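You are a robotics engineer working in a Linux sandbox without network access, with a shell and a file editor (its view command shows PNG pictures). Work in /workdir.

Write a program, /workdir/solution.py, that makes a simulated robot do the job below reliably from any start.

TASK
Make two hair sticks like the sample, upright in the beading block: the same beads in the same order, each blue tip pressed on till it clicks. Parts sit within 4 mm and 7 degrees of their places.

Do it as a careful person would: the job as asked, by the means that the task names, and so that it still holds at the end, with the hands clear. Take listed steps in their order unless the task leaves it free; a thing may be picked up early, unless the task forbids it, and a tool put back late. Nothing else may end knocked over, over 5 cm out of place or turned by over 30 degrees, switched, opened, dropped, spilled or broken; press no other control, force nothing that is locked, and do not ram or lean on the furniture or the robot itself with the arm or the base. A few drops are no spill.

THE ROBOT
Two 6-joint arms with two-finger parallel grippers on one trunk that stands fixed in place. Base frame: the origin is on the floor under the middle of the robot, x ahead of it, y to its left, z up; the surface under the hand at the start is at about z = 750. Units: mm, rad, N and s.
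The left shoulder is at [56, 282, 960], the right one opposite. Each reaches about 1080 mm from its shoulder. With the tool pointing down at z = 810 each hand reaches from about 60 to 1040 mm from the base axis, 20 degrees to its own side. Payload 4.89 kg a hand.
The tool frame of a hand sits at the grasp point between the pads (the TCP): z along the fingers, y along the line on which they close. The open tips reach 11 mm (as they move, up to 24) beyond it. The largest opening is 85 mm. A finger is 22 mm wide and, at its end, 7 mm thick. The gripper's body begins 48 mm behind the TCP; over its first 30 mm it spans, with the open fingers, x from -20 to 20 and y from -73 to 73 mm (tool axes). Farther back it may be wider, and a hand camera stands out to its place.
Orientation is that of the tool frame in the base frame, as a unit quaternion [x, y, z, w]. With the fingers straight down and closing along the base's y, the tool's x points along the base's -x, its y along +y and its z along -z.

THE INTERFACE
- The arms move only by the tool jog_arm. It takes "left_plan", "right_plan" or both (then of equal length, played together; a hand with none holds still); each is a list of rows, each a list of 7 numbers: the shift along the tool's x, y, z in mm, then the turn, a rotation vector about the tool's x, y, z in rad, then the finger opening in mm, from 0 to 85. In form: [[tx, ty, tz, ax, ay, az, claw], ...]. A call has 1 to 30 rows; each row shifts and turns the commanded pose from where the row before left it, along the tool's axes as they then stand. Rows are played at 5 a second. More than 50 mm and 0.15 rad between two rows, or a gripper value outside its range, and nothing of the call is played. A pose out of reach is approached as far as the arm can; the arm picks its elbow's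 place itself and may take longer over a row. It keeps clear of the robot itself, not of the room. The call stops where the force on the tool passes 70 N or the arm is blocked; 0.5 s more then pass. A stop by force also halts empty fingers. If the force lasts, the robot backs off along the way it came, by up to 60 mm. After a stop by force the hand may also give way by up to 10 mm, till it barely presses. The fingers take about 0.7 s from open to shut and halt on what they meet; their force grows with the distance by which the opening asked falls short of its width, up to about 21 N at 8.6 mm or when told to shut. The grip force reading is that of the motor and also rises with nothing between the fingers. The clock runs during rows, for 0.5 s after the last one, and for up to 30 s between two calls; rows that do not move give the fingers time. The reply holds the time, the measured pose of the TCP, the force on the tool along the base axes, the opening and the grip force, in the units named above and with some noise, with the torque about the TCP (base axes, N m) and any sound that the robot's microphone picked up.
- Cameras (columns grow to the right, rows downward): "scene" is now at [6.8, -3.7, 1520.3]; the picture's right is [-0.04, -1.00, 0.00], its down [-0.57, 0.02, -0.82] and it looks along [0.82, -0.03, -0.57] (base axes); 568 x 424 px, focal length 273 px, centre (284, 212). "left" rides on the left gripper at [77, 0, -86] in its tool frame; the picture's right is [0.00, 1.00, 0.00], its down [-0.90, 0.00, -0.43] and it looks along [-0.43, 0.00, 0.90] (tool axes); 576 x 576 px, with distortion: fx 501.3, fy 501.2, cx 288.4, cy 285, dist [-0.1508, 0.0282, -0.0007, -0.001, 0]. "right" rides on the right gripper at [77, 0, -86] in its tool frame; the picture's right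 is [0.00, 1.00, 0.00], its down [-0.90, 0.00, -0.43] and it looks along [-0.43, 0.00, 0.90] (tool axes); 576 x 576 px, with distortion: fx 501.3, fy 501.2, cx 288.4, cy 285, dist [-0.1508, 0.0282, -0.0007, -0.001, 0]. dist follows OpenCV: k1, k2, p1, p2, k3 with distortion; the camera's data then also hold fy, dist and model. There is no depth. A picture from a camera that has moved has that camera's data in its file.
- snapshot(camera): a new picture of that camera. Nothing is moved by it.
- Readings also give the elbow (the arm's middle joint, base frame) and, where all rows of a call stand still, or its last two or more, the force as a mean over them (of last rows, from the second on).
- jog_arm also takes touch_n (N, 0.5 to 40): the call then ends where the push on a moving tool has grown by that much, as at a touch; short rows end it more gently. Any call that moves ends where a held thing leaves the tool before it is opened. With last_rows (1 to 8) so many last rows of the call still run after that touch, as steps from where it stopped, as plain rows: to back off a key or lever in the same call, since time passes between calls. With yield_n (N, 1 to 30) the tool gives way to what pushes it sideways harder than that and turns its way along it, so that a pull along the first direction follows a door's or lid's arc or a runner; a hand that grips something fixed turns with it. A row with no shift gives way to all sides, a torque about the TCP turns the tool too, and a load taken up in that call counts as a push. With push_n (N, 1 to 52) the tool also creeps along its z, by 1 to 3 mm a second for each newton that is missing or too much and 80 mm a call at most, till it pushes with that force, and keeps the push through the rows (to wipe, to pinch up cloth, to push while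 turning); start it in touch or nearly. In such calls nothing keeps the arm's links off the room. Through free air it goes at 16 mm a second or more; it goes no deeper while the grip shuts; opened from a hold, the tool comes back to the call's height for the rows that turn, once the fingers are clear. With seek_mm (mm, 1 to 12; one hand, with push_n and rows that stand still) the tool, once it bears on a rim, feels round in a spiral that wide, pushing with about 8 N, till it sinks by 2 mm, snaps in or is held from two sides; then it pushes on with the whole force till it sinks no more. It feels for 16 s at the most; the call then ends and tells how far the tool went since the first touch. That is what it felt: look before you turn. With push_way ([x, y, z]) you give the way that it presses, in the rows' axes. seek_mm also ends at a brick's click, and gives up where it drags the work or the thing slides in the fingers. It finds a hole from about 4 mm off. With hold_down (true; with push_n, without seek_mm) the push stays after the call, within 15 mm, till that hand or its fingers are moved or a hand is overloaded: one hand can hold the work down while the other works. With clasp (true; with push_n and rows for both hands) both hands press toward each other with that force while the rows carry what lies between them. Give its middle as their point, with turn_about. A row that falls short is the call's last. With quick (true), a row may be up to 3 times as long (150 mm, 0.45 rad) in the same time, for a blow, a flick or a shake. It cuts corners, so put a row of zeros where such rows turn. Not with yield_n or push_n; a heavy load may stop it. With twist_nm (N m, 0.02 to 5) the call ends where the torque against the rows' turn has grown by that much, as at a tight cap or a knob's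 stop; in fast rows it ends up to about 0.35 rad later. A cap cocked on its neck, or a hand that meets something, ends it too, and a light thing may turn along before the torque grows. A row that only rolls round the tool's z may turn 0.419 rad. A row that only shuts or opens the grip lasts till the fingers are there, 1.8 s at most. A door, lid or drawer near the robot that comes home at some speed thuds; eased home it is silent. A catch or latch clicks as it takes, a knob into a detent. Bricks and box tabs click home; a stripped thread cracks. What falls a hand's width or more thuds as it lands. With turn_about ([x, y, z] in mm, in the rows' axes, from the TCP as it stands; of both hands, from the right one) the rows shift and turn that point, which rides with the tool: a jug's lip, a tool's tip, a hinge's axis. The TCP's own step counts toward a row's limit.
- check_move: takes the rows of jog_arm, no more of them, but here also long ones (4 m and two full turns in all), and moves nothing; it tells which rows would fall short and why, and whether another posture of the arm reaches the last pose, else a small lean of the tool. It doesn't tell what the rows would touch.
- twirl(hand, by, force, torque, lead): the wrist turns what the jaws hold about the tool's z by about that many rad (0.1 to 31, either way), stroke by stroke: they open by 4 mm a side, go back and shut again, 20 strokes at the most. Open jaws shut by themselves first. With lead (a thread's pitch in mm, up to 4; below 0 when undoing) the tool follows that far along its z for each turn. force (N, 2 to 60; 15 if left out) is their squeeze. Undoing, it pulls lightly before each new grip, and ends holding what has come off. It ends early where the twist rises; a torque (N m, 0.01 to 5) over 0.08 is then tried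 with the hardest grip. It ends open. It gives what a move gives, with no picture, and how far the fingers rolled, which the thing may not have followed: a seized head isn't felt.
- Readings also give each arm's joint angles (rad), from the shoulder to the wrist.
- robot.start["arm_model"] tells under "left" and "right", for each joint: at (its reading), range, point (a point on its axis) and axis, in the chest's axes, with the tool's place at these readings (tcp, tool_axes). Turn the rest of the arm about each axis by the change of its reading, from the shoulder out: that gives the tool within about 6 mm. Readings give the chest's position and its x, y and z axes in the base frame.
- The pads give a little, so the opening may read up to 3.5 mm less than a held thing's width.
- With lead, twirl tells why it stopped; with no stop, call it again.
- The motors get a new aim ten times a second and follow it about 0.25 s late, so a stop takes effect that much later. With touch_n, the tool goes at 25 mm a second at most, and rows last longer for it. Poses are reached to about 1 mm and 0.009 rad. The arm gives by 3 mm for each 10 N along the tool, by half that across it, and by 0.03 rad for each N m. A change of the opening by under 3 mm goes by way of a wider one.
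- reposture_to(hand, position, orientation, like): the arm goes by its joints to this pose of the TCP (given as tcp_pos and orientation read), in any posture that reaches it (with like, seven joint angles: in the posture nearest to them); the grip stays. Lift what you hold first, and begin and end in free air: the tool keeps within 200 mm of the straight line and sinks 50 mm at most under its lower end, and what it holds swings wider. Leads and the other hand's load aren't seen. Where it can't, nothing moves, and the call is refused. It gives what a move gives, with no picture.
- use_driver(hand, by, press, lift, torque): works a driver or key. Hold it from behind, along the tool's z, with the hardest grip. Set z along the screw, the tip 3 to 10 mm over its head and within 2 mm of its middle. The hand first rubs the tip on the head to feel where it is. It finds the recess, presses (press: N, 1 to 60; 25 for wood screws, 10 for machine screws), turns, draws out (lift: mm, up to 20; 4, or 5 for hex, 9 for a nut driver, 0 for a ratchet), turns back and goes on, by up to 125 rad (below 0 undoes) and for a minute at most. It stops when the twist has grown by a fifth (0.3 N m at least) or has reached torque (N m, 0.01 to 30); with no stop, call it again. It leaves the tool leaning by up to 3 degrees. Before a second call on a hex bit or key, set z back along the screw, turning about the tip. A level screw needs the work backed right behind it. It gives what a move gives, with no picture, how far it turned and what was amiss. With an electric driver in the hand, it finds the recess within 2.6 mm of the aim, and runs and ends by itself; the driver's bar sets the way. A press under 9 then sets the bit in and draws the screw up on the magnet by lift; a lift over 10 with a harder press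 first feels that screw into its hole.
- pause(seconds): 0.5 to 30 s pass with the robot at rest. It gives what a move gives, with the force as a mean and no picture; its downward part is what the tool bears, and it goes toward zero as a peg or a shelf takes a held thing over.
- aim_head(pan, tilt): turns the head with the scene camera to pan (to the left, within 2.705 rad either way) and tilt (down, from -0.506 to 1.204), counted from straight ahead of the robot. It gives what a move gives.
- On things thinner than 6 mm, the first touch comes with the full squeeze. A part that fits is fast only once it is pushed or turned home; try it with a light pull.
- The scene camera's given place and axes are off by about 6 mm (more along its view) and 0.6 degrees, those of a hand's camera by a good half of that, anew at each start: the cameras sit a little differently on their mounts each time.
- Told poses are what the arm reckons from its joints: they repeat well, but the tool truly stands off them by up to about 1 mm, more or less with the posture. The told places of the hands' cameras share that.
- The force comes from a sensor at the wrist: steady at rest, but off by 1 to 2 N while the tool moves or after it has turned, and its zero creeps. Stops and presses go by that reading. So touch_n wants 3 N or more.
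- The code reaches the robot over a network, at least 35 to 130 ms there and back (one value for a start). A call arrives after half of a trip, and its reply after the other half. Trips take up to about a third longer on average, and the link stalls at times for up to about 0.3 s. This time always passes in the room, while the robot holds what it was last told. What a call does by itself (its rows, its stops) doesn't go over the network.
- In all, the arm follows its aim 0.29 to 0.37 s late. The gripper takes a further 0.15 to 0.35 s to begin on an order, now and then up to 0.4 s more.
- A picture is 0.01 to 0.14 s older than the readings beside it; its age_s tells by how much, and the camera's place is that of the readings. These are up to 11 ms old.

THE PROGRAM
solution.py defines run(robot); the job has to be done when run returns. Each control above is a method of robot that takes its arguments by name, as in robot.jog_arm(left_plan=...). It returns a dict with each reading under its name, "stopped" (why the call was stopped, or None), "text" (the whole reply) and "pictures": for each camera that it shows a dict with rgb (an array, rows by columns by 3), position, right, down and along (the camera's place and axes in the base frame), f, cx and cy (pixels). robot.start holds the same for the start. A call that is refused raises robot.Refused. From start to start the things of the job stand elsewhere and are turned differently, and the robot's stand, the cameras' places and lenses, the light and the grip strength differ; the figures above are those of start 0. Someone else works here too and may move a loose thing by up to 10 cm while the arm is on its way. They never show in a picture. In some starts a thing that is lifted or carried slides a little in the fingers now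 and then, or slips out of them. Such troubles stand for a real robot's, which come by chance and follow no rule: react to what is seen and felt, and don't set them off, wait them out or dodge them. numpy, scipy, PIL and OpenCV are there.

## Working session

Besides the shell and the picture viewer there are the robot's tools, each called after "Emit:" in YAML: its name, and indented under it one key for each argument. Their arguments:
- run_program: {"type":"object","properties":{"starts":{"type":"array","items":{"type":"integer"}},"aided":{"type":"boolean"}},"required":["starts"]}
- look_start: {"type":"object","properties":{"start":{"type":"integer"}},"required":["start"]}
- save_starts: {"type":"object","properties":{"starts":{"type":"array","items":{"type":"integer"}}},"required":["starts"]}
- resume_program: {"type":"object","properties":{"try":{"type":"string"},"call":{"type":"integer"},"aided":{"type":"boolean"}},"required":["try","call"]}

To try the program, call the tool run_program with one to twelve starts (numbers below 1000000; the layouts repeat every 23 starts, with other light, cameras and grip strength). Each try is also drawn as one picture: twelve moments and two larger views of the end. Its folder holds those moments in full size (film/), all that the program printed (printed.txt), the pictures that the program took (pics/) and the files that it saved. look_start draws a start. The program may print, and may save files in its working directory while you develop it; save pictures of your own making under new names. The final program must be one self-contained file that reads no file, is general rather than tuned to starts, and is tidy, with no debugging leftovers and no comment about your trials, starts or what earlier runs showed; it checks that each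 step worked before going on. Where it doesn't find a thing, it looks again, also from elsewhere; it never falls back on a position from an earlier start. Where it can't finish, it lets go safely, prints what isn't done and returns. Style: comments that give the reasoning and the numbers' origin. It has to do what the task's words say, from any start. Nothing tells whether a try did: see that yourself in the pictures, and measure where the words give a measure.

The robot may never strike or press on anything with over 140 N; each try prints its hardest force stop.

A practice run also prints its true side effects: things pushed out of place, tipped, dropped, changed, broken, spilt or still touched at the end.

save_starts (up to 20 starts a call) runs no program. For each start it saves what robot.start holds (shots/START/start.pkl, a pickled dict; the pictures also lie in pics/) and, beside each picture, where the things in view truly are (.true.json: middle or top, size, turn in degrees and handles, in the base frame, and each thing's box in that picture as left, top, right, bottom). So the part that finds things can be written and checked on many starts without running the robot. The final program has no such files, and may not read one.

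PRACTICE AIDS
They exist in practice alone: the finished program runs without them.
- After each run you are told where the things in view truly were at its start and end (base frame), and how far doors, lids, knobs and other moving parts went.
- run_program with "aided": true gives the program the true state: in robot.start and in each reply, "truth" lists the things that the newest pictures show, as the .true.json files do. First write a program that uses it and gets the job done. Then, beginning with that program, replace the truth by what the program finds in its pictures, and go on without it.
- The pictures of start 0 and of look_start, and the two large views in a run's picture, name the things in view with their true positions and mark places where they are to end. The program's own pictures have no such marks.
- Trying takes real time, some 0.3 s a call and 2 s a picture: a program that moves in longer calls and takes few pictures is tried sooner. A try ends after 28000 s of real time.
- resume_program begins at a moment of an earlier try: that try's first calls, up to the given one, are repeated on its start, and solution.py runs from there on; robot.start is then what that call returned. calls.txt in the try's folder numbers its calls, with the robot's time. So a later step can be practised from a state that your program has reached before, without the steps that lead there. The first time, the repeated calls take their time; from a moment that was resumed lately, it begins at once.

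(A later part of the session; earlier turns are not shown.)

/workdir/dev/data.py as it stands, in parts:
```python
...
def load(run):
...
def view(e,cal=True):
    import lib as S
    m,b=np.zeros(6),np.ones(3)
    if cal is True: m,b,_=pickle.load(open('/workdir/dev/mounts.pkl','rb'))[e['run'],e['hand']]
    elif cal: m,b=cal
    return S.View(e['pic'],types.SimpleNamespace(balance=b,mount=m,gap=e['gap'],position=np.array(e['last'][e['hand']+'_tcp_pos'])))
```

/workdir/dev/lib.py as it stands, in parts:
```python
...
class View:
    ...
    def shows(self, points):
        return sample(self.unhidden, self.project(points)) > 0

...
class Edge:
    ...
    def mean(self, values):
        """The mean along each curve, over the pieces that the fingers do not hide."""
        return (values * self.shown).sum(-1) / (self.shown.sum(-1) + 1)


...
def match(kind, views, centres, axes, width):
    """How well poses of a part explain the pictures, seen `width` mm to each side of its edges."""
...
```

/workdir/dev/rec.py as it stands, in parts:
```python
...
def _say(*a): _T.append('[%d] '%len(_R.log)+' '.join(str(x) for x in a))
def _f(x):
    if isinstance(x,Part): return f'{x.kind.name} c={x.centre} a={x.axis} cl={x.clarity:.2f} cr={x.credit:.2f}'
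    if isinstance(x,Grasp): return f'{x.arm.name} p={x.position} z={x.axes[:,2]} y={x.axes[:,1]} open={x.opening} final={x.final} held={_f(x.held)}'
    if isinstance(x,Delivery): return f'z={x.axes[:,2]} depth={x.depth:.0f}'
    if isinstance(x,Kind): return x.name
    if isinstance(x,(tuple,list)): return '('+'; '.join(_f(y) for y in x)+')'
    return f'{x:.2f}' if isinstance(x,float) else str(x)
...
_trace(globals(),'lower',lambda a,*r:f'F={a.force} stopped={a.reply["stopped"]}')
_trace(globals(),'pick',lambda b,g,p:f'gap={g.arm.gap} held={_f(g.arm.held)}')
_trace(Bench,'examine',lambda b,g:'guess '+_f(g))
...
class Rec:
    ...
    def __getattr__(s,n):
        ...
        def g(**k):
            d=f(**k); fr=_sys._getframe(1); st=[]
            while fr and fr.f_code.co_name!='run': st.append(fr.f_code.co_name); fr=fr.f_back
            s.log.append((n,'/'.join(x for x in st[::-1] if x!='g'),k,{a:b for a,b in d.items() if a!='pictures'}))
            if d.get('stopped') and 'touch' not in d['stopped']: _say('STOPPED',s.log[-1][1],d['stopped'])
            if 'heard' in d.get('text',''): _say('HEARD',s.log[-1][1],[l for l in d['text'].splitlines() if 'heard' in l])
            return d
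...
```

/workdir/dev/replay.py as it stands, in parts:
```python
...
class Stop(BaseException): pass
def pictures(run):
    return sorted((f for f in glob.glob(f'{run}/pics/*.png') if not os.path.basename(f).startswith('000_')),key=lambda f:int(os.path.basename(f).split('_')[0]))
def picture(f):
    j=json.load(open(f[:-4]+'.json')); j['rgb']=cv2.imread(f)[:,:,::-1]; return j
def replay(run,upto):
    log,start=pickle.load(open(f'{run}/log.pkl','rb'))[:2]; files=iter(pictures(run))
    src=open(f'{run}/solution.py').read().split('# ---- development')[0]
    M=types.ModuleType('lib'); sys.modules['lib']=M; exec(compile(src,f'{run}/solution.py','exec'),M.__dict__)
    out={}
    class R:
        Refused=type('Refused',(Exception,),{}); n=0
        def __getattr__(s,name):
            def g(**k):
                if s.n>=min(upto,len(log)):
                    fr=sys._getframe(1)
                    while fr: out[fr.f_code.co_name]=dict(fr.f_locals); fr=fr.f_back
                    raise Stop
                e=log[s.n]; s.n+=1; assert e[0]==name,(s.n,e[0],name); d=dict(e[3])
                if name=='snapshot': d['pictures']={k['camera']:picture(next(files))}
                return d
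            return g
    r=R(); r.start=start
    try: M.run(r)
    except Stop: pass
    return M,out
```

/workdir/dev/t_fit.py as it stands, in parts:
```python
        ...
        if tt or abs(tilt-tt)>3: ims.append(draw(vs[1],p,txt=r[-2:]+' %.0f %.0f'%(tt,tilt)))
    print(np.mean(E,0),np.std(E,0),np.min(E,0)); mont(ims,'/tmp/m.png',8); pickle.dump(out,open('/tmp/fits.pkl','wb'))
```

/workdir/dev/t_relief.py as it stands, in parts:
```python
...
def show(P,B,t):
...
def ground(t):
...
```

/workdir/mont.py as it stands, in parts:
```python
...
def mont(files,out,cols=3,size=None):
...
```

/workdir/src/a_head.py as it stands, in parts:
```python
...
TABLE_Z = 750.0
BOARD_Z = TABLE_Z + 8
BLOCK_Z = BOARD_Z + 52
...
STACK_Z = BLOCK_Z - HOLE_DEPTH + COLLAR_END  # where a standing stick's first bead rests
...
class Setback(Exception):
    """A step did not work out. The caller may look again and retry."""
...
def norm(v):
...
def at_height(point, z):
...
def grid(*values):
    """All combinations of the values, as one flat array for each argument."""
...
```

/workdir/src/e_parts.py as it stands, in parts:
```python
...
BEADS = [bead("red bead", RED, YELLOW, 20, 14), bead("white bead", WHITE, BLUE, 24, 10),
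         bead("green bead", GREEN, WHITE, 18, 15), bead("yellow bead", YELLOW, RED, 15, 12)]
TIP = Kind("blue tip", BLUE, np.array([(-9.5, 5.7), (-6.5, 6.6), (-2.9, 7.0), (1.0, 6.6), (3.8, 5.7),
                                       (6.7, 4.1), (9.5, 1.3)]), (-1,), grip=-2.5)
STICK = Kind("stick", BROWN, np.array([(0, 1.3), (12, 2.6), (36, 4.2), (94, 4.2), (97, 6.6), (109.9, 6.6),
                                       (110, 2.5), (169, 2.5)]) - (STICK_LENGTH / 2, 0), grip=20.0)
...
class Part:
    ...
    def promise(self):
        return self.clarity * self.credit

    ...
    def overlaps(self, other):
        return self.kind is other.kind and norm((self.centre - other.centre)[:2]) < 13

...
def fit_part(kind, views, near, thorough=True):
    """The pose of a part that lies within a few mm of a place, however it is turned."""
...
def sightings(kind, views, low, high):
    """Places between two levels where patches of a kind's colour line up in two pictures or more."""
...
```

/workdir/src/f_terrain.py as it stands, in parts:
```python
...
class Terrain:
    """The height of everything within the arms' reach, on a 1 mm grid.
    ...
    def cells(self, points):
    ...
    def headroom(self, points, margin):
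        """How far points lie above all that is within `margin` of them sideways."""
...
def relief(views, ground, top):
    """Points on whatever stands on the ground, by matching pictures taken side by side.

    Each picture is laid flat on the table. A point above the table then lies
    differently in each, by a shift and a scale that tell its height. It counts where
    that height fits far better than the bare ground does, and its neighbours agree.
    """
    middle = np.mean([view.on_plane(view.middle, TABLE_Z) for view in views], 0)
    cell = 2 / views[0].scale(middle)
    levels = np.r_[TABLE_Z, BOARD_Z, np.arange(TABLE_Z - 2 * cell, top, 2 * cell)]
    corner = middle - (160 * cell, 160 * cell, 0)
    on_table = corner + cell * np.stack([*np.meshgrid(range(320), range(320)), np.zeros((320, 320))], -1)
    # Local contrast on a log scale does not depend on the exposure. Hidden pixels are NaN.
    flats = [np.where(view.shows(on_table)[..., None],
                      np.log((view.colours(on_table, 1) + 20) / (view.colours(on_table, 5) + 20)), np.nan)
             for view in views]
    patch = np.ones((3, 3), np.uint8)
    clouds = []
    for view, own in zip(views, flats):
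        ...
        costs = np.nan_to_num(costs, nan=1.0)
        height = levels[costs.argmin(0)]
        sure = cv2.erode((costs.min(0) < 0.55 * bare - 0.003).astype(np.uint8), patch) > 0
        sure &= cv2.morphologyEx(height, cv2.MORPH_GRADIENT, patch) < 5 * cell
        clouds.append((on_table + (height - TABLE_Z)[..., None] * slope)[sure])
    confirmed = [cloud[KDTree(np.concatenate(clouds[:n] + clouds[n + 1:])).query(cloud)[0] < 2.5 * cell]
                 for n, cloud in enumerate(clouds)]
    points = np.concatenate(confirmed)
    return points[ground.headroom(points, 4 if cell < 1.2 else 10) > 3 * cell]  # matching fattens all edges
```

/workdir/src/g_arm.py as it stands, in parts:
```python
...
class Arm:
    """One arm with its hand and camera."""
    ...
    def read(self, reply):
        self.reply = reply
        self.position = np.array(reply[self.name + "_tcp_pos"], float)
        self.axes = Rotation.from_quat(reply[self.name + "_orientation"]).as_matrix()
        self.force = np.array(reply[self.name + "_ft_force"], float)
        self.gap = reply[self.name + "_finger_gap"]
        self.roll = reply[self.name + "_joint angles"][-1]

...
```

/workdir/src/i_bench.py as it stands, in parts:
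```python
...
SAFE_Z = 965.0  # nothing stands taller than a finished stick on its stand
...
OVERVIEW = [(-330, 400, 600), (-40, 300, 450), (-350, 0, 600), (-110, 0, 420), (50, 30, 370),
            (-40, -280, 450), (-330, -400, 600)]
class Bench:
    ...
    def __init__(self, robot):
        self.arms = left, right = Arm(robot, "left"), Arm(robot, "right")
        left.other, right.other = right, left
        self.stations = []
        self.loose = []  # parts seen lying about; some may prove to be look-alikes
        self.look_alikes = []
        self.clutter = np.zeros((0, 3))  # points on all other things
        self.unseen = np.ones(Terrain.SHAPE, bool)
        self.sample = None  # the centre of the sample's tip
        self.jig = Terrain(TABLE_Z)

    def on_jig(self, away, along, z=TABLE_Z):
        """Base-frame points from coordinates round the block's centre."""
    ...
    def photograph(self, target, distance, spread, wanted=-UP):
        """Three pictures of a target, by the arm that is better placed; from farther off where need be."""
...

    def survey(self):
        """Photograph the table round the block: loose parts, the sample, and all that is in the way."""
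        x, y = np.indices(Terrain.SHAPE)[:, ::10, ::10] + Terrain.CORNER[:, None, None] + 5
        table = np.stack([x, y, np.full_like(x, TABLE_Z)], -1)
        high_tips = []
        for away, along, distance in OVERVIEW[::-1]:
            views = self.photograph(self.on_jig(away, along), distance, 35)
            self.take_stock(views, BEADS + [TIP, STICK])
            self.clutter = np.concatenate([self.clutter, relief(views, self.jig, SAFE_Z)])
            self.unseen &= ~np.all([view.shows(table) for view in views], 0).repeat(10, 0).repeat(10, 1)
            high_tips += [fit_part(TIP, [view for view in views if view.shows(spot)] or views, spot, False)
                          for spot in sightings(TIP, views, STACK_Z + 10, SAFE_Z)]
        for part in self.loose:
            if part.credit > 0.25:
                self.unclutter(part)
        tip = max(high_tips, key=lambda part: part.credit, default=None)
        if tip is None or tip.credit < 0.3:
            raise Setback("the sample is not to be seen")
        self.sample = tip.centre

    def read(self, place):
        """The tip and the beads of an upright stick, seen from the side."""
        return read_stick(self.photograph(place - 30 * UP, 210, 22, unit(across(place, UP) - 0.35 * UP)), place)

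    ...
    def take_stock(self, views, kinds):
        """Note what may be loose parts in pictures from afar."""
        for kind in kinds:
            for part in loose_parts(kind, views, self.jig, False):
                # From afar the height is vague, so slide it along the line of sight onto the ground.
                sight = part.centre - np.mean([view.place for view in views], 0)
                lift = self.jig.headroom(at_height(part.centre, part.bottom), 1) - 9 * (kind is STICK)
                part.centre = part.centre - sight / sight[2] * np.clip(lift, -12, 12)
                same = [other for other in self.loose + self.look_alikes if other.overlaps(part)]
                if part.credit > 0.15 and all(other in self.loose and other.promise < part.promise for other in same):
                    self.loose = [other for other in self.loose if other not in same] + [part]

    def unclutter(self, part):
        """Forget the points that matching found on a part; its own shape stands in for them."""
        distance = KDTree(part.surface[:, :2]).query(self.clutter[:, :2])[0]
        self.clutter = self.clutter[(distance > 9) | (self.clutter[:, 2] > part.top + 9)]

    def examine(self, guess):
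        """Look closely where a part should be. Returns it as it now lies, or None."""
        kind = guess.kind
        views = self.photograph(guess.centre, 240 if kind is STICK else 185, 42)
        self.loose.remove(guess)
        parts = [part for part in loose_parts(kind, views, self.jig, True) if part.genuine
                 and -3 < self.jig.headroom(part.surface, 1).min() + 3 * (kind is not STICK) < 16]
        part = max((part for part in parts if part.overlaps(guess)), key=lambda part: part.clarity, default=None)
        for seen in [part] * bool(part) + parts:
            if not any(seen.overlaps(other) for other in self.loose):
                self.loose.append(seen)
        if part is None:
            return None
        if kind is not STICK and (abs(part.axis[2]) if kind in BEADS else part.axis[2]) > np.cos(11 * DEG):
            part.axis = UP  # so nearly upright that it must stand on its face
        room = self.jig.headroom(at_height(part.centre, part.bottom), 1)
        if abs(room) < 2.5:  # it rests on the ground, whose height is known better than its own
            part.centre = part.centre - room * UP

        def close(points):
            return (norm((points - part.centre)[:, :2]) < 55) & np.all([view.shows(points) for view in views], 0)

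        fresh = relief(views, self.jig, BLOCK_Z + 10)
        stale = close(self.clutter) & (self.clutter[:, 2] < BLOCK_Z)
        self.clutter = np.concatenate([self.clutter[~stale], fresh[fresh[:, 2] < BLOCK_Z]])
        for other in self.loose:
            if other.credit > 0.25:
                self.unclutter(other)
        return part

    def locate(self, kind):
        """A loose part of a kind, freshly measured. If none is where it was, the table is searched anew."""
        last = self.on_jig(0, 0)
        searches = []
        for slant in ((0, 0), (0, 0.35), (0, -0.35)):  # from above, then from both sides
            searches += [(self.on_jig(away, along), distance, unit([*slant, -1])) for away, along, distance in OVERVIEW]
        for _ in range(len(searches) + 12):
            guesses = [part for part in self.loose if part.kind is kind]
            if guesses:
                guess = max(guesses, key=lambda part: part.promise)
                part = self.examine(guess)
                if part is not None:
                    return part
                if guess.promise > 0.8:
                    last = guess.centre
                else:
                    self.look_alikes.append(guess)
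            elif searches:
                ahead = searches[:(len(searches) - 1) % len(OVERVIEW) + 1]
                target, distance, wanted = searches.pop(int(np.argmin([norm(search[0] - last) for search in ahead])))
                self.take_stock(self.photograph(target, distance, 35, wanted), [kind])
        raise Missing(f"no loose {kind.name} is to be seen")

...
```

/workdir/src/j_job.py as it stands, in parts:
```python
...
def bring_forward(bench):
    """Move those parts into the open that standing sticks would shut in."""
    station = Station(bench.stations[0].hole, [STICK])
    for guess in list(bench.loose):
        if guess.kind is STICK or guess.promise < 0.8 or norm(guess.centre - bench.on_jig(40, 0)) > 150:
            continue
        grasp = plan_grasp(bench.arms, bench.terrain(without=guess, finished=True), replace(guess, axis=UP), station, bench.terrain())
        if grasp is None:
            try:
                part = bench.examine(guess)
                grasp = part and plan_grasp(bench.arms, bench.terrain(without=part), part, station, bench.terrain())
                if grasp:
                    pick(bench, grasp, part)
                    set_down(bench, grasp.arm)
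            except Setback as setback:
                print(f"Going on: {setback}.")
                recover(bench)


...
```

```bash
cd /workdir && cat > dev/ed.py <<'EOF'
def sub(f,a,b):
    p='/workdir/src/'+f if not f.startswith('/') else f
    s=open(p).read(); assert s.count(a)==1,(f,s.count(a),a[:60]); open(p,'w').write(s.replace(a,b))
def between(f,a,z,b):
    p='/workdir/src/'+f if not f.startswith('/') else f
    s=open(p).read(); assert s.count(a)==1,(f,s.count(a),a[:60]); i=s.index(a); j=s.index(z,i) if z else len(s); open(p,'w').write(s[:i]+b+s[j:])
EOF
cd dev && python3 - <<'EOF'
from ed import *
sub('f_terrain.py',"    levels = np.r_[TABLE_Z, BOARD_Z, np.arange(TABLE_Z - 2 * cell, top, 2 * cell)]\n",
"    beneath = TABLE_Z * (1 - np.linspace(0.15, 1, 12) ** 2)  # past the table's edge, down to the floor\n    levels = np.r_[TABLE_Z, BOARD_Z, beneath, np.arange(TABLE_Z - 2 * cell, top, 2 * cell)]\n")
sub('f_terrain.py',"    return points[ground.headroom(points, 4 if cell < 1.2 else 10) > 3 * cell]  # matching fattens all edges\n",
"""    room = ground.headroom(points, 4 if cell < 1.2 else 10)  # matching fattens all edges
    on_block = points[:, 2] - ground.headroom(points, 14) > BLOCK_Z - 1  # its streaky grain matches badly
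    return points[np.where(on_block, points[:, 2] > BLOCK_Z + 25, room > 3 * cell)]
""")
sub('e_parts.py',"return self.clarity * self.credit","return self.clarity * min(self.credit, 0.6)")
sub('e_parts.py',"norm((self.centre - other.centre)[:2]) < 13","norm((self.centre - other.centre)[:2]) < max(13, self.kind.length / 5)")
between('i_bench.py',"    def survey(self):","    def read(self",'''    def mark_seen(self, views):
        x, y = np.indices(Terrain.SHAPE)[:, ::10, ::10] + Terrain.CORNER[:, None, None] + 5
        table = np.stack([x, y, np.full_like(x, TABLE_Z)], -1)
        self.unseen &= ~np.all([view.shows(table) for view in views], 0).repeat(10, 0).repeat(10, 1)

    def survey(self):
        """Photograph the table round the block: loose parts, the sample, and all that is in the way."""
        high_tips = []

        def cover(target, distance):
            views = self.photograph(target, distance, 35)
            self.take_stock(views, BEADS + [TIP, STICK])
            self.clutter = np.concatenate([self.clutter, relief(views, self.jig, SAFE_Z)])
            self.mark_seen(views)
            high_tips.extend(fit_part(TIP, [view for view in views if view.shows(spot)] or views, spot, False)
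                             for spot in sightings(TIP, views, STACK_Z + 10, SAFE_Z))

        for away, along, distance in OVERVIEW[::-1]:
            cover(self.on_jig(away, along), distance)
        # The fingers hide two corners of each picture; fill in what they hid on and round the board.
        work_area = self.on_jig(*grid(np.arange(-250, 151, 25), np.arange(-350, 351, 25)))
        for _ in range(4):
            gaps = work_area[self.unseen[self.jig.cells(work_area)]]
            if len(gaps):
                cover(gaps[np.argmax((norm(gaps[:, None] - gaps) < 120).sum(1))], 370)
        for part in self.loose:
            if part.credit > 0.25:
                self.unclutter(part)
        tip = max(high_tips, key=lambda part: part.credit, default=None)
        if tip is None or tip.credit < 0.3:
            raise Setback("the sample is not to be seen")
        self.sample = tip.centre

''')
between('i_bench.py',"                # From afar the height is vague","    def unclutter",'''                if kind is not STICK:  # from afar its height is vague: slide it along the line of sight to the ground
                    sight = part.centre - np.mean([view.place for view in views], 0)
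                    part.centre = part.centre - sight / sight[2] * np.clip(self.room_under(part), -12, 12)
                same = [other for other in self.loose if other.overlaps(part)]
                if (part.credit > 0.15 and all(other.promise < part.promise for other in same)
                        and sum(other.overlaps(part) for other in self.let_downs) < 2):
                    self.loose = [other for other in self.loose if other not in same] + [part]

    def room_under(self, part):
        return self.jig.headroom(at_height(part.centre, part.bottom), 1)

''')
sub('i_bench.py',"        self.look_alikes = []\n","        self.let_downs = []  # supposed parts that a close look did not bear out\n")
sub('i_bench.py',"""if part.genuine
                 and -3 < self.jig.headroom(part.surface, 1).min() + 3 * (kind is not STICK) < 16]""","""
                 if part.genuine and -9 < self.jig.headroom(part.surface, 1).min() < 14]""")
sub('i_bench.py',"self.jig, True) \n","self.jig, True)\n")
sub('i_bench.py',"room = self.jig.headroom(at_height(part.centre, part.bottom), 1)\n        if abs","room = self.room_under(part)\n        if abs")
sub('i_bench.py',"        fresh = relief(","        self.mark_seen(views)\n        fresh = relief(")
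sub('i_bench.py',"""                if guess.promise > 0.8:
                    last = guess.centre
                else:
                    self.look_alikes.append(guess)
""","""                self.let_downs.append(guess)
                if guess.genuine:
                    last = guess.centre
""")
sub('j_job.py',"guess.promise < 0.8 or","not guess.genuine or")
R='/workdir/dev/rec.py'
sub(R,"    if isinstance(x,Part): return f'{x.kind.name} c={x.centre} a={x.axis} cl={x.clarity:.2f} cr={x.credit:.2f}'",
"    if isinstance(x,Part): return f'{x.kind.name} c={x.centre} a={x.axis} cl={x.clarity:.2f} cr={x.credit:.2f}'+_err(x)")
sub(R,"def _f(x):",'''_N={'red bead':'barrel bead','white bead':'disc bead','green bead':'round bead','yellow bead':'small bead','blue tip':'pointed tip','stick':'hair stick'}
def _err(x):
    e=next((e for e in _R.log[::-1] if e[0]=='snapshot'),None)
    if not e or not e[3].get('truth'): return ''
    t=e[3]['truth']; t=t.get('things',[]) if isinstance(t,dict) else t; c,a=x.centre,x.axis
    if norm(c)<200: arm=[m for m in _ARMS if m.name==e[2]['camera']][0]; c,a=arm.position+arm.axes@c,arm.axes@a
    t=[y for y in t if y['name']==_N.get(x.kind.name) and 'centre' in y]
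    if not t: return ''
    y=min(t,key=lambda y:norm(c-y['centre'])); return f" ERR={(c-y['centre']).round(1)} tilt {np.degrees(np.arccos(np.clip(a[2],-1,1))):.0f}/{y.get('tilt')}"
_ARMS=[]; _ai=Arm.__init__
def _ai2(s,*a): _ai(s,*a); _ARMS.append(s)
Arm.__init__=_ai2
def _f(x):''')
sub(R,"final={x.final} held={_f(x.held)}","final={x.final} held={x.held.centre} {x.held.axis}")
sub(R,"held={_f(g.arm.held)}","held={g.arm.held.centre}")
sub(R,"{a:b for a,b in d.items() if a!='pictures'}))","{a:b if a!='pictures' else {c:{u:v for u,v in p.items() if u!='rgb'} for c,p in b.items()} for a,b in d.items()}))")
sub('/workdir/dev/replay.py',"d['pictures']={k['camera']:picture(next(files))}","d['pictures']={k['camera']:{**picture(next(files)),**d.get('pictures',{}).get(k['camera'],{})}}")
EOF
cd .. && ./build.sh dev/rec.py && python3 -c "import solution"
```

```text
(no output)
```

Emit:
run_program:
  starts: [9,0]
  aided: true

```text
start 9: the program ran to its end; ended at 464 s after 216 calls; force stops 0; side effects: hair stick is still touched; picture: runs/011_start9/film.png
truly, at the start (base frame, mm): hair stick middle [695.0, 100.0, 774.0], turned 0.0 degrees; barrel bead middle [753.0, 382.0, 757.0], turned 19.0 degrees; disc bead middle [706.0, 284.0, 763.0], turned -31.0 degrees; round bead middle [716.0, 341.0, 758.0], turned -100.0 degrees; small bead middle [860.0, -4.0, 764.0], turned -139.0 degrees; hair stick middle [742.0, 100.0, 774.0], turned 0.0 degrees; barrel bead middle [887.0, 161.0, 765.0], turned 142.0 degrees; disc bead middle [903.0, -45.0, 763.0], turned -17.0 degrees; round bead middle [755.0, -163.0, 757.0], turned -12.0 degrees; small bead middle [872.0, -139.0, 756.0], turned -125.0 degrees; pointed tip middle [654.0, 261.0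, 757.0], turned 91.0 degrees; pointed tip middle [700.0, -89.0, 767.0], turned 176.0 degrees; wooden liner brush middle [715.0, -245.0, 753.0], turned 103.0 degrees; blue paint jar lid middle [825.0, -175.0, 785.0], turned -80.0 degrees; cotton bud middle [785.0, -260.0, 752.0], turned 70.0 degrees; blue paint jar middle [825.0, -175.0, 768.0], turned -80.0 degrees
truly, at the end (base frame, mm): hair stick middle [856.0, 56.0, 910.0], turned -110.0 degrees; small bead middle [857.0, -6.0, 764.0], turned -139.0 degrees; hair stick middle [738.0, 98.0, 774.0], turned 0.0 degrees; disc bead middle [900.0, -47.0, 763.0], turned -16.0 degrees; round bead middle [755.0, -163.0, 757.0], turned -12.0 degrees; small bead middle [872.0, -140.0, 756.0], turned -124.0 degrees; pointed tip middle [698.0, -92.0, 767.0], turned 176.0 degrees; beading block middle [833.0, 105.0, 789.0], turned -75.0 degrees; small project board middle [787.0, 97.0, 762.0], turned -90.0 degrees; sample middle [878.0, 248.0, 852.0], turned -90.0 degrees; daisy pendant middle [985.0, -5.0, 751.0], turned -115.0 degrees; pink paint jar middle [1046.0, 134.0, 768.0], turned -78.0 degrees; red and green earring middle [938.0, -126.0, 751.0], turned -70.0 degrees; blue paint jar lid middle [825.0, -175.0, 785.0], turned -80.0 degrees; blue paint jar middle [825.0, -175.0, 768.0], turned -80.0 degrees; wooden bangle middle [1000.0, -138.0, 758.0], turned -90.0 degrees
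truly, parts that move: curing lamp button slides from 0 (shut) to 2 (open) mm: -0 at the start, -0 to -0 on the way, -0 at the end
The sample, from the collar up: red bead, white bead, green bead, yellow bead
Going on: the red bead is no longer where it was.
Trying again: the hole is not to be seen.
Trying again: the stick stuck 5.7 mm past the mouth.
Trying again: the stick has turned too far in the fingers.
Trying again: the stick has turned too far in the fingers.
Trying again: the stick has turned too far in the fingers.
Trying again: the stick has turned too far in the fingers.
Traceback (most recent call last):
  File "solution.py", line 1793, in run
    try: _run(robot)
         ~~~~^^^^^^^
  File "solution.py", line 1727, in run
    add(bench, station, STICK)
    ~~~^^^^^^^^^^^^^^^^^^^^^^^
  File "solution.py", line 1697, in add
    raise Setback(f"the {kind.name} could not be put in place")
<run_path>.Setback: the stick could not be put in place

calls 216 cpu 125

start 0: the program ran to its end; ended at 191 s after 91 calls; force stops 0; side effects: none; picture: runs/011_start0/film.png
truly, at the start (base frame, mm): hair stick middle [695.0, 50.0, 774.0], turned 0.0 degrees; barrel bead middle [769.0, 182.0, 765.0], turned 97.0 degrees; disc bead middle [659.0, 196.0, 759.0], turned 74.0 degrees; round bead middle [718.0, 241.0, 765.0], turned -4.0 degrees; hair stick middle [742.0, 50.0, 774.0], turned 0.0 degrees; barrel bead middle [853.0, 265.0, 765.0], turned -75.0 degrees; disc bead middle [905.0, 64.0, 763.0], turned -78.0 degrees; round bead middle [851.0, -165.0, 765.0], turned -13.0 degrees; small bead middle [899.0, -86.0, 764.0], turned -134.0 degrees; pointed tip middle [790.0, 146.0, 767.0], turned 167.0 degrees; pointed tip middle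 [718.0, -58.0, 767.0], turned -176.0 degrees; flat paint brush middle [705.0, 385.0, 754.0], turned -98.0 degrees; resin brush middle [738.0, 385.0, 753.0], turned -94.0 degrees; mixing dish middle [840.0, 350.0, 763.0], turned -60.0 degrees; painted t-shirt middle [553.0, 589.0, 782.0], its own corners (two of the hem, then the upper outer ends) [[474.0, 585.0, 751.0], [546.0, 593.0, 751.0], [602.0, 491.0, 751.0], [498.0, 666.0, 751.0]], the middle of its top edge [637.0, 567.0, 755.0], 20% lying open; sample middle [882.0, 200.0, 852.0], turned -90.0 degrees
truly, at the end (base frame, mm): hair stick middle [695.0, 50.0, 774.0], turned 0.0 degrees; disc bead middle [659.0, 196.0, 759.0], turned 74.0 degrees; hair stick middle [742.0, 50.0, 774.0], turned 0.0 degrees; barrel bead middle [853.0, 265.0, 765.0], turned -75.0 degrees; disc bead middle [905.0, 64.0, 763.0], turned -78.0 degrees; sample middle [882.0, 200.0, 852.0], turned -90.0 degrees; beading block middle [825.0, 50.0, 784.0], turned -90.0 degrees; yellow paint jar lid middle [955.0, 178.0, 785.0], turned -68.0 degrees; small project board middle [790.0, 50.0, 762.0], turned -90.0 degrees; yellow paint jar middle [955.0, 178.0, 768.0], turned -68.0 degrees; orange paint jar lid middle [964.0, 253.0, 785.0], turned -124.0 degrees; mixing dish middle [840.0, 350.0, 763.0], turned -60.0 degrees; white paint jar lid middle [972.0, 105.0, 785.0], turned -98.0 degrees; orange paint jar middle [964.0, 253.0, 768.0], turned -124.0 degrees; white paint jar middle [972.0, 105.0, 768.0], turned -98.0 degrees; black paint jar lid middle [1018.0, 154.0, 785.0], turned -115.0 degrees
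truly, parts that move: banding wheel turns from 0 (shut) to 360 (open) degrees: -0 at the start, -0 to -0 on the way, -0 at the end
Traceback (most recent call last):
  File "solution.py", line 1793, in run
    try: _run(robot)
         ~~~~^^^^^^^
  File "solution.py", line 1723, in run
    tip, order = bench.read(bench.sample)
                 ~~~~~~~~~~^^^^^^^^^^^^^^
  File "solution.py", line 1416, in read
    return read_stick(self.photograph(place - 30 * UP, 210, 22, unit(across(place, UP) - 0.35 * UP)), place)
  File "solution.py", line 1766, in g
    try: r=f(*a,**k)
           ~^^^^^^^^
  File "solution.py", line 722, in read_stick
    raise Setback(f"no blue tip is seen near {place.round()}")
<run_path>.Setback: no blue tip is seen near [879. 201. 927.]

calls 91 cpu 56
```

```bash
cd /workdir && cut -c1-260 runs/011_start9/trace.txt | sed -n '20,80p'; cut -c1-200 runs/011_start0/trace.txt
```

```text
   white bead c=[ 941.73 -135.93  760.57] a=[-0.36  0.72  0.59] cl=2.92 cr=1.24 ERR=[ 38.7 -90.9  -2.4] tilt 54/0
   yellow bead c=[1082.92 -138.09  757.91] a=[-0.27 -0.37  0.89] cl=2.21 cr=0.35 ERR=[210.9   0.9   1.9] tilt 27/0
   blue tip c=[ 835.74 -179.69  759.5 ] a=[ 0.25 -0.09 -0.96] cl=1.79 cr=0.43
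   blue tip c=[ 800.87 -361.54  759.22] a=[-0.13 -0.38 -0.92] cl=1.85 cr=0.30
   white bead c=[1213.15  173.55  761.15] a=[0.78 0.43 0.46] cl=1.58 cr=0.25 ERR=[310.1 218.6  -1.9] tilt 63/0
   yellow bead c=[1138.97  310.8   759.19] a=[ 0.92 -0.03  0.38] cl=1.55 cr=0.26 ERR=[279.  314.8  -4.8] tilt 68/0
   sample [882.78 250.91 936.81] 47.2s
[91] read_stick (blue tip c=[883.06 250.41 938.28] a=[-0.02 -0.03  1.  ] cl=2.73 cr=0.00; (red bead; white bead; green bead; yellow bead))  0.3s
[91] plan_grasp None  4.0s
[97] examine red bead c=[887.74 161.75 765.  ] a=[0. 0. 1.] cl=1.98 cr=0.96 ERR=[0.7 0.7 0. ] tilt 0/0 guess red bead c=[888.44 161.26 765.22] a=[-0.01 -0.03  1.  ] cl=3.41 cr=0.88 ERR=[1.4 0.3 0.2] tilt 2/0 3.5s
[97] plan_grasp left p=[890.84 164.04 783.48] z=[ 0.03  0.02 -1.  ] y=[ 0.59 -0.8   0.  ] open=32.0 final=False held=[-4.5  -0.   18.34] [ 0.03  0.   -1.  ]  4.6s
[99] pick SETBACK the red bead is no longer where it was
[99] plan_grasp right p=[857.96 -10.16 785.02] z=[ 0.32  0.53 -0.79] y=[ 0.86 -0.52  0.  ] open=27.0 final=True held=[-7.    0.   20.97] [ 0.62  0.   -0.79]  3.3s
[105] examine stick c=[692.24  98.12 773.76] a=[ 0.01 -1.    0.  ] cl=1.83 cr=0.51 ERR=[ 1.2  0.1 -0.2] tilt 90/90 guess stick c=[696.39  99.95 774.99] a=[-0.01 -1.   -0.03] cl=1.46 cr=0.40 ERR=[5.4 1.9 1. ] tilt 92/90 4.5s
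[105] plan_grasp left p=[692.52  65.75 787.56] z=[-0.01  0.67 -0.74] y=[1.   0.01 0.  ] open=25.2 final=True held=[14.83  0.   31.91] [-0.74  0.   -0.67]  0.8s
[111] pick None gap=13.1 held=[14.18 -0.31 32.69] 0.6s
[115] sight_mouth SETBACK the hole is not to be seen
[115] line_up SETBACK the hole is not to be seen
[119] sight_mouth [843.97  62.23 810.  ]  0.1s
[119] fit_held stick c=[17.87 -0.43 43.67] a=[-0.75  0.01 -0.66] cl=1.82 cr=0.47 ERR=[ 3.5 -6.  -9.3] tilt 1/3  0.9s
[122] fit_held stick c=[17.6  -0.42 43.88] a=[-0.76  0.01 -0.65] cl=1.90 cr=0.51 ERR=[  3.6  -6.8 -10. ] tilt 0/2  0.8s
[122] line_up ([843.97  62.23 810.  ]; z=[ 0.3  -0.68 -0.67] depth=47)  2.6s
[123] lower 5.75 F=[ 0.  -0.1  3.1] stopped=None 0.0s
[124] lower -14.89 F=[ 0.   0.2 -1. ] stopped=None 0.0s
[125] fit_held stick c=[17.17 -0.38 43.93] a=[-0.76  0.01 -0.65] cl=2.03 cr=0.48 ERR=[ 4.  -6.8 -9.4] tilt 1/2  0.9s
[131] set_down None  1.6s
[137] examine stick c=[684.29 202.54 764.14] a=[-0.93 -0.35  0.04] cl=1.25 cr=0.64 ERR=[1.3 0.5 0.1] tilt 88/88 guess stick c=[691.09 209.83 763.5 ] a=[-0.94 -0.35  0.  ] cl=9.00 cr=1.00 ERR=[ 8.1  7.8 -0.5] tilt 90/88 3.9s
[137] plan_grasp left p=[657.33 192.32 785.15] z=[ 0.63  0.24 -0.74] y=[ 0.35 -0.94  0.  ] open=25.2 final=True held=[ 7.37 -0.   34.91] [-0.72  0.   -0.7 ]  2.8s
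[143] pick None gap=13.1 held=[ 6.35 -0.17 35.11] 0.6s
[147] sight_mouth [841.65  61.92 810.  ]  0.1s
[147] fit_held stick c=[ 6.72 -0.26 36.35] a=[-0.71  0.   -0.7 ] cl=1.49 cr=0.85 ERR=[-0.  -0.7 -1.4] tilt 1/1  0.8s
[147] line_up SETBACK the stick has turned too far in the fingers
[148] fit_held stick c=[ 6.58 -0.26 36.58] a=[-0.71  0.   -0.7 ] cl=1.49 cr=0.86 ERR=[-0.1 -1.  -1.4] tilt 1/0  0.9s
[154] set_down None  1.6s
[160] examine stick c=[765.58 239.33 764.11] a=[-0.86 -0.5   0.04] cl=1.49 cr=0.60 ERR=[0.6 0.3 0.1] tilt 88/88 guess stick c=[766.32 239.86 763.7 ] a=[-0.86 -0.5   0.01] cl=9.00 cr=1.00 ERR=[ 1.3  0.9 -0.3] tilt 90/88 4.5s
[160] plan_grasp left p=[740.68 224.8  785.17] z=[ 0.58  0.34 -0.74] y=[ 0.5  -0.86 -0.  ] open=25.2 final=True held=[ 7.34 -0.   34.94] [-0.72  0.   -0.7 ]  2.3s
[166] pick None gap=13.1 held=[ 6.95  0.24 35.81] 0.5s
[170] sight_mouth [841.73  61.92 810.  ]  0.1s
[170] fit_held stick c=[ 6.69 -0.01 35.98] a=[-0.71 -0.01 -0.7 ] cl=1.45 cr=0.83 ERR=[ 0.9 -0.4 -0.7] tilt 0/0  0.7s
[170] line_up SETBACK the stick has turned too far in the fingers
[171] fit_held stick c=[ 6.58 -0.   36.13] a=[-0.71 -0.   -0.7 ] cl=1.48 cr=0.83 ERR=[ 0.8 -0.5 -0.7] tilt 0/0  0.5s
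[177] set_down None  1.0s
[183] examine stick c=[765.23 239.4  764.13] a=[-0.87 -0.5   0.04] cl=1.51 cr=0.60 ERR=[1.2 0.4 0.1] tilt 88/88 guess stick c=[765.73 239.75 763.95] a=[-0.87 -0.5   0.01] cl=9.00 cr=1.00 ERR=[ 1.7  0.7 -0. ] tilt 90/88 3.3s
[183] plan_grasp left p=[740.25 225.   785.16] z=[ 0.58  0.33 -0.74] y=[ 0.5  -0.87 -0.  ] open=25.2 final=True held=[ 7.36  0.   34.91] [-0.72  0.   -0.7 ]  1.6s
[189] pick None gap=13.1 held=[ 6.77 -0.29 35.23] 0.4s
[193] sight_mouth [841.65  62.   810.  ]  0.1s
[193] fit_held stick c=[ 6.62 -0.22 35.47] a=[-0.71 -0.   -0.7 ] cl=1.48 cr=0.86 ERR=[ 0.5 -0.2 -0.8] tilt 1/0  0.7s
[193] line_up SETBACK the stick has turned too far in the fingers
[194] fit_held stick c=[ 6.61 -0.23 35.62] a=[-0.71 -0.   -0.7 ] cl=1.51 cr=0.84 ERR=[ 0.5 -0.4 -0.9] tilt 0/0  0.6s
[200] set_down None  1.1s
[206] examine stick c=[764.89 239.1  764.12] a=[-0.86 -0.5   0.04] cl=1.44 cr=0.58 ERR=[0.9 1.1 0.1] tilt 88/88 guess stick c=[765.65 239.7  764.01] a=[-0.86 -0.5   0.01] cl=9.00 cr=1.00 ERR=[1.6 1.7 0. ] tilt 89/88 3.4s
[206] plan_grasp left p=[739.97 224.6  785.17] z=[ 0.58  0.34 -0.74] y=[ 0.5  -0.86 -0.  ] open=25.2 final=True held=[ 7.34  0.   34.93] [-0.72  0.   -0.7 ]  2.3s
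[212] pick None gap=13.1 held=[ 7.1   0.01 35.34] 0.5s
[216] sight_mouth [841.46  61.83 810.  ]  0.1s
[216] fit_held stick c=[ 7.3  -0.15 35.94] a=[-0.71 -0.   -0.7 ] cl=1.47 cr=0.85 ERR=[ 0.1  0.3 -1. ] tilt 1/0  0.8s
[216] line_up SETBACK the stick has turned too far in the fingers
[15] solve_mount ([-1.15  1.01  3.15  0.    0.    0.  ]; [[825.37   9.6  810.  ]
 [825.37  89.6  810.  ]]; 0.11)  0.1s
[28] solve_mount ([-0.7  -0.28 -3.13 -0.    0.    0.  ]; [[825.15   9.69 810.12]
 [824.64  89.68 810.12]]; 0.17)  0.1s
[85] survey None 
   blue tip c=[ 814.98 -389.34  758.39] a=[ 0.53 -0.27 -0.8 ] cl=1.97 cr=0.27
   red bead c=[769.27 181.67 765.73] a=[ 0.09 -0.06  0.99] cl=3.22 cr=0.73 ERR=[ 0.3 -0.3  0.7] tilt 6/0
   white bead c=[905.74  63.73 763.29] a=[-0.02  0.02  1.  ] cl=4.11 cr=0.86 ERR=[ 0.7 -0.3  0.3] tilt 2/0
   white bead c=[976.79 -59.72 761.89] a=[-0.43 -0.89  0.13] cl=1.77 cr=0.41 ERR=[  71.8 -123.7   -1.1] tilt 82/0
   yellow bead c=[887.8    3.92 764.3 ] a=[ 0.02 -0.05  1.  ] cl=3.81 cr=0.71 ERR=[ 0.8 -0.1  0.3] tilt 3/0
   blue tip c=[719.09 -57.95 767.92] a=[0.06 0.05 1.  ] cl=2.61 cr=0.73
   blue tip c=[790.92 145.44 768.41] a=[ 0.16 -0.1   0.98] cl=2.18 cr=0.57
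   stick c=[741.8   49.96 772.91] a=[-0.   -1.   -0.01] cl=1.26 cr=0.25 ERR=[-0.2 -0.  -1.1] tilt 91/90
   white bead c=[659.21 196.47 759.24] a=[-0.56 -0.08  0.82] cl=3.67 cr=0.97 ERR=[0.2 0.5 0.2] tilt 35/41
   stick c=[694.82  50.04 769.9 ] a=[-0.   -1.   -0.03] cl=1.43 cr=0.22 ERR=[-0.2  0.  -4.1] tilt 92/90
   red bead c=[853.54 264.99 765.54] a=[-0.06  0.04  1.  ] cl=2.94 cr=0.83 ERR=[ 0.5 -0.   0.5] tilt 4/0
   green bead c=[718.25 240.4  766.39] a=[0.09 0.11 0.99] cl=2.84 cr=0.63 ERR=[-132.7  405.4    1.4] tilt 8/0
   white bead c=[729.9  313.27 761.32] a=[ 0.91 -0.13  0.4 ] cl=1.83 cr=0.32 ERR=[ 70.9 117.3   2.3] tilt 66/41
   white bead c=[ 940.55 -184.89  760.61] a=[-0.37  0.72  0.58] cl=2.98 cr=1.28 ERR=[  35.5 -248.9   -2.4] tilt 54/0
   green bead c=[ 849.76 -165.29  766.45] a=[ 0.1  -0.12  0.99] cl=3.14 cr=0.70 ERR=[-1.2 -0.3  1.5] tilt 9/0
   yellow bead c=[1082.76 -186.11  757.99] a=[-0.3  -0.38  0.87] cl=2.25 cr=0.32 ERR=[ 183.8 -100.1   -6. ] tilt 29/0
   yellow bead c=[897.81 -86.48 764.26] a=[ 0.01 -0.05  1.  ] cl=3.90 cr=0.79 ERR=[-1.2 -0.5  0.3] tilt 3/0
   blue tip c=[ 833.96 -232.37  757.57] a=[ 0.11  0.72 -0.68] cl=2.01 cr=0.25
   blue tip c=[ 800.09 -412.98  759.28] a=[-0.14 -0.35 -0.93] cl=2.03 cr=0.31
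   blue tip c=[ 841.74 -419.09  759.43] a=[ 0.31  0.02 -0.95] cl=2.51 cr=0.20
   stick c=[ 725.83 -310.52  765.7 ] a=[ 0.13 -0.98 -0.16] cl=0.86 cr=0.18 ERR=[ -16.2 -360.5   -8.3] tilt 99/90
   sample [879.46 200.86 927.16] 47.4s
[91] read_stick SETBACK no blue tip is seen near [879. 201. 927.]
```

View /workdir/runs/011_start9/film.png

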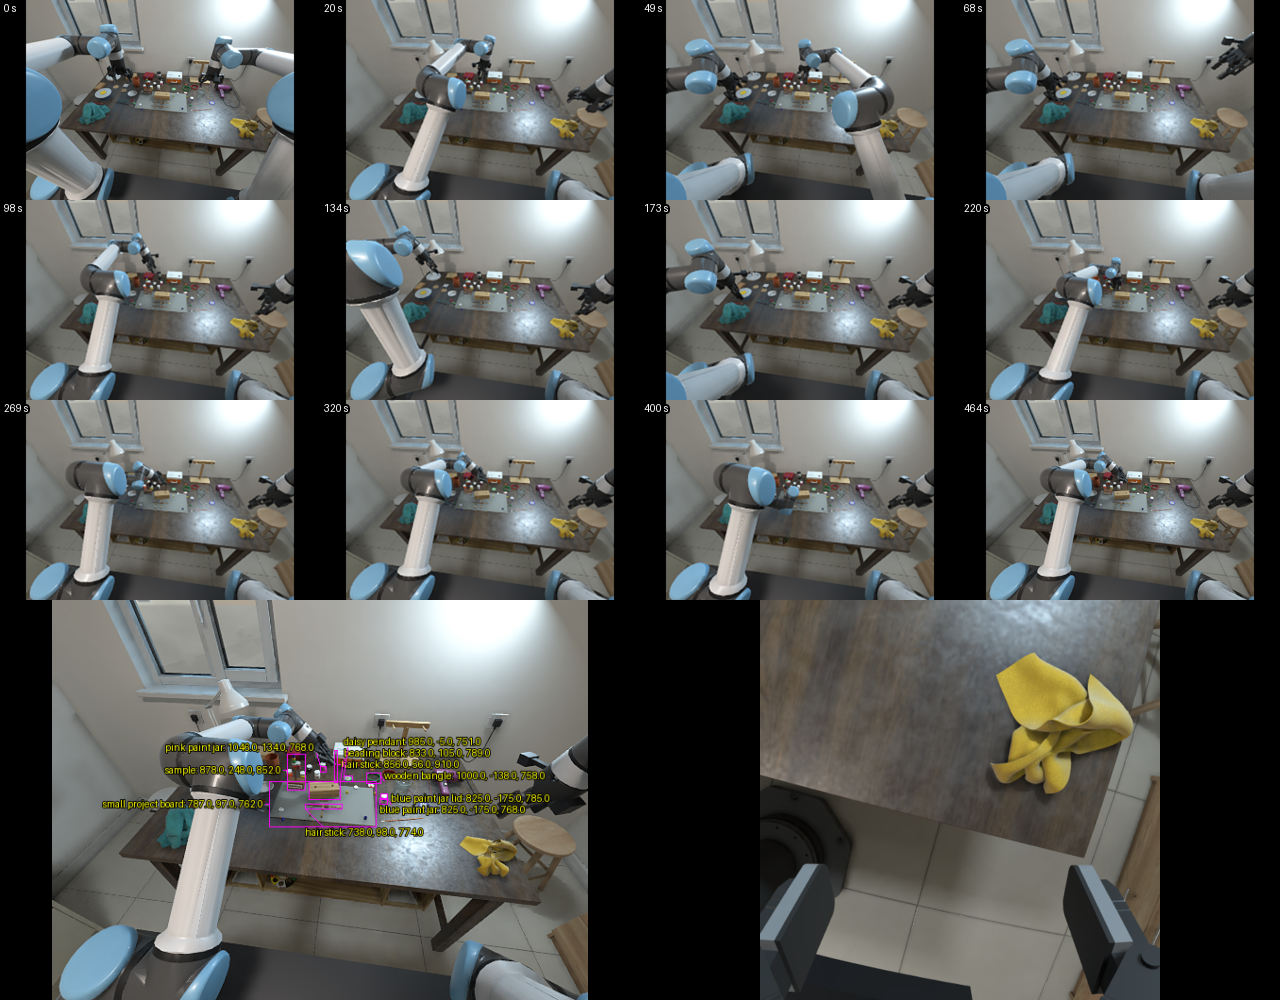

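```bash
cd /workdir && cat > dev/show.py <<'EOF'
# show.py RUN from to : calls with pose, force ; pics: show.py RUN pics n1 n2 ... (call numbers of snapshots)
import sys; sys.path.insert(0,'/workdir/dev'); sys.path.insert(0,'/workdir')
from replay import *
from mont import mont
run=glob.glob(f'/workdir/runs/{sys.argv[1]}')[0]; log=pickle.load(open(run+'/log.pkl','rb'))[0]
snaps={n+1:f for n,f in zip([n for n,e in enumerate(log) if e[0]=='snapshot'],pictures(run))}
if sys.argv[2]=='pics':
    z=float(sys.argv[3]); ims=[]
    for n in map(int,sys.argv[4:]):
        n=max(k for k in snaps if k<=n); im=cv2.resize(cv2.imread(snaps[n]),None,fx=z,fy=z,interpolation=cv2.INTER_AREA); cv2.putText(im,str(n),(3,14),0,.5,(0,255,255)); ims.append(im)
    mont(ims,'/tmp/m.png',min(len(ims),int(2.7/z)))
else:
    for n in range(int(sys.argv[2]),min(int(sys.argv[3]),len(log))+1):
        name,tag,k,d=log[n-1]
        if name=='snapshot': print(n,'snap',k['camera']); continue
        h='left' if 'left_plan' in k else 'right'
        print(n,'%.0f'%d['time'],'/'.join(tag.split('/')[-3:-1]),h[0],len(k.get(h+'_plan',[])),d[h+'_tcp_pos'],'F',d[h+'_ft_force'],'gap',d[h+'_finger_gap'],d['stopped'] or '',[l for l in d['text'].splitlines() if not re.match(r'(left|right|time|chest|head)',l)] or '')
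EOF
python3 dev/show.py 011_start9 91 106; python3 dev/show.py 011_start9 pics 0.62 85 93 95 97 99 101; python3 - <<'EOF'
import pickle
log=pickle.load(open('/workdir/runs/011_start9/log.pkl','rb'))[0]
last={}
for n,e in enumerate(log):
    for t in e[3].get('truth') or []:
        if t['name'] in('beading block','small project board') and last.get(t['name'])!=(t['centre'],t['yaw'],t.get('tilt')):
            last[t['name']]=(t['centre'],t['yaw'],t.get('tilt')); print(n+1,t['name'],last[t['name']])
    if 88<n<104: print(n+1,[t['centre'] for t in e[3].get('truth') or [] if t['name']=='beading block'])
EOF
```

```text
91 snap left
92 206 photograph/travel l 29 [870.1, 99.4, 840.5] F [-3.3, 1.5, -1.6] gap 85.1  
93 snap left
94 208 photograph/travel l 4 [823.4, 155.4, 840.6] F [-3.0, 0.3, -2.1] gap 85.1  
95 snap left
96 209 photograph/travel l 4 [894.5, 167.8, 840.9] F [-3.4, 0.7, -1.9] gap 85.1  
97 snap left
98 220 pick/travel l 7 [890.7, 165.5, 820.6] F [-3.2, 0.3, -1.8] gap 31.7  
99 snap left
100 228 photograph/travel l 12 [657.2, 48.1, 905.0] F [-2.8, 1.5, -2.3] gap 85.1  
101 snap left
102 229 photograph/travel l 4 [633.0, 115.9, 905.2] F [-3.3, 0.7, -2.2] gap 85.1  
103 snap left
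104 231 photograph/travel l 4 [704.3, 103.1, 905.1] F [-3.8, 1.3, -2.2] gap 85.1  
105 snap left
106 242 pick/travel l 23 [692.2, 66.6, 824.7] F [-2.9, 0.8, -0.6] gap 24.8  
2 beading block ([825.0, 100.0, 784.0], -90.0, 0)
2 small project board ([790.0, 100.0, 762.0], -90.0, 0)
90 [[825.0, 100.0, 784.0]]
91 [[825.0, 100.0, 784.0]]
92 [[825.0, 100.0, 784.0]]
93 [[825.0, 100.0, 784.0]]
94 [[825.0, 100.0, 784.0]]
95 [[825.0, 100.0, 784.0]]
96 [[825.0, 100.0, 784.0]]
97 [[825.0, 100.0, 784.0]]
98 [[825.0, 100.0, 784.0]]
99 [[825.0, 100.0, 784.0]]
100 beading block ([794.0, 96.0, 795.0], -79.0, 72)
100 small project board ([787.0, 97.0, 762.0], -90.0, 0)
100 [[794.0, 96.0, 795.0]]
101 [[794.0, 96.0, 795.0]]
102 [[794.0, 96.0, 795.0]]
103 [[794.0, 96.0, 795.0]]
104 [[794.0, 96.0, 795.0]]
112 beading block ([802.0, 97.0, 797.0], -79.0, 60)
114 beading block ([833.0, 105.0, 789.0], -75.0, 6)
```

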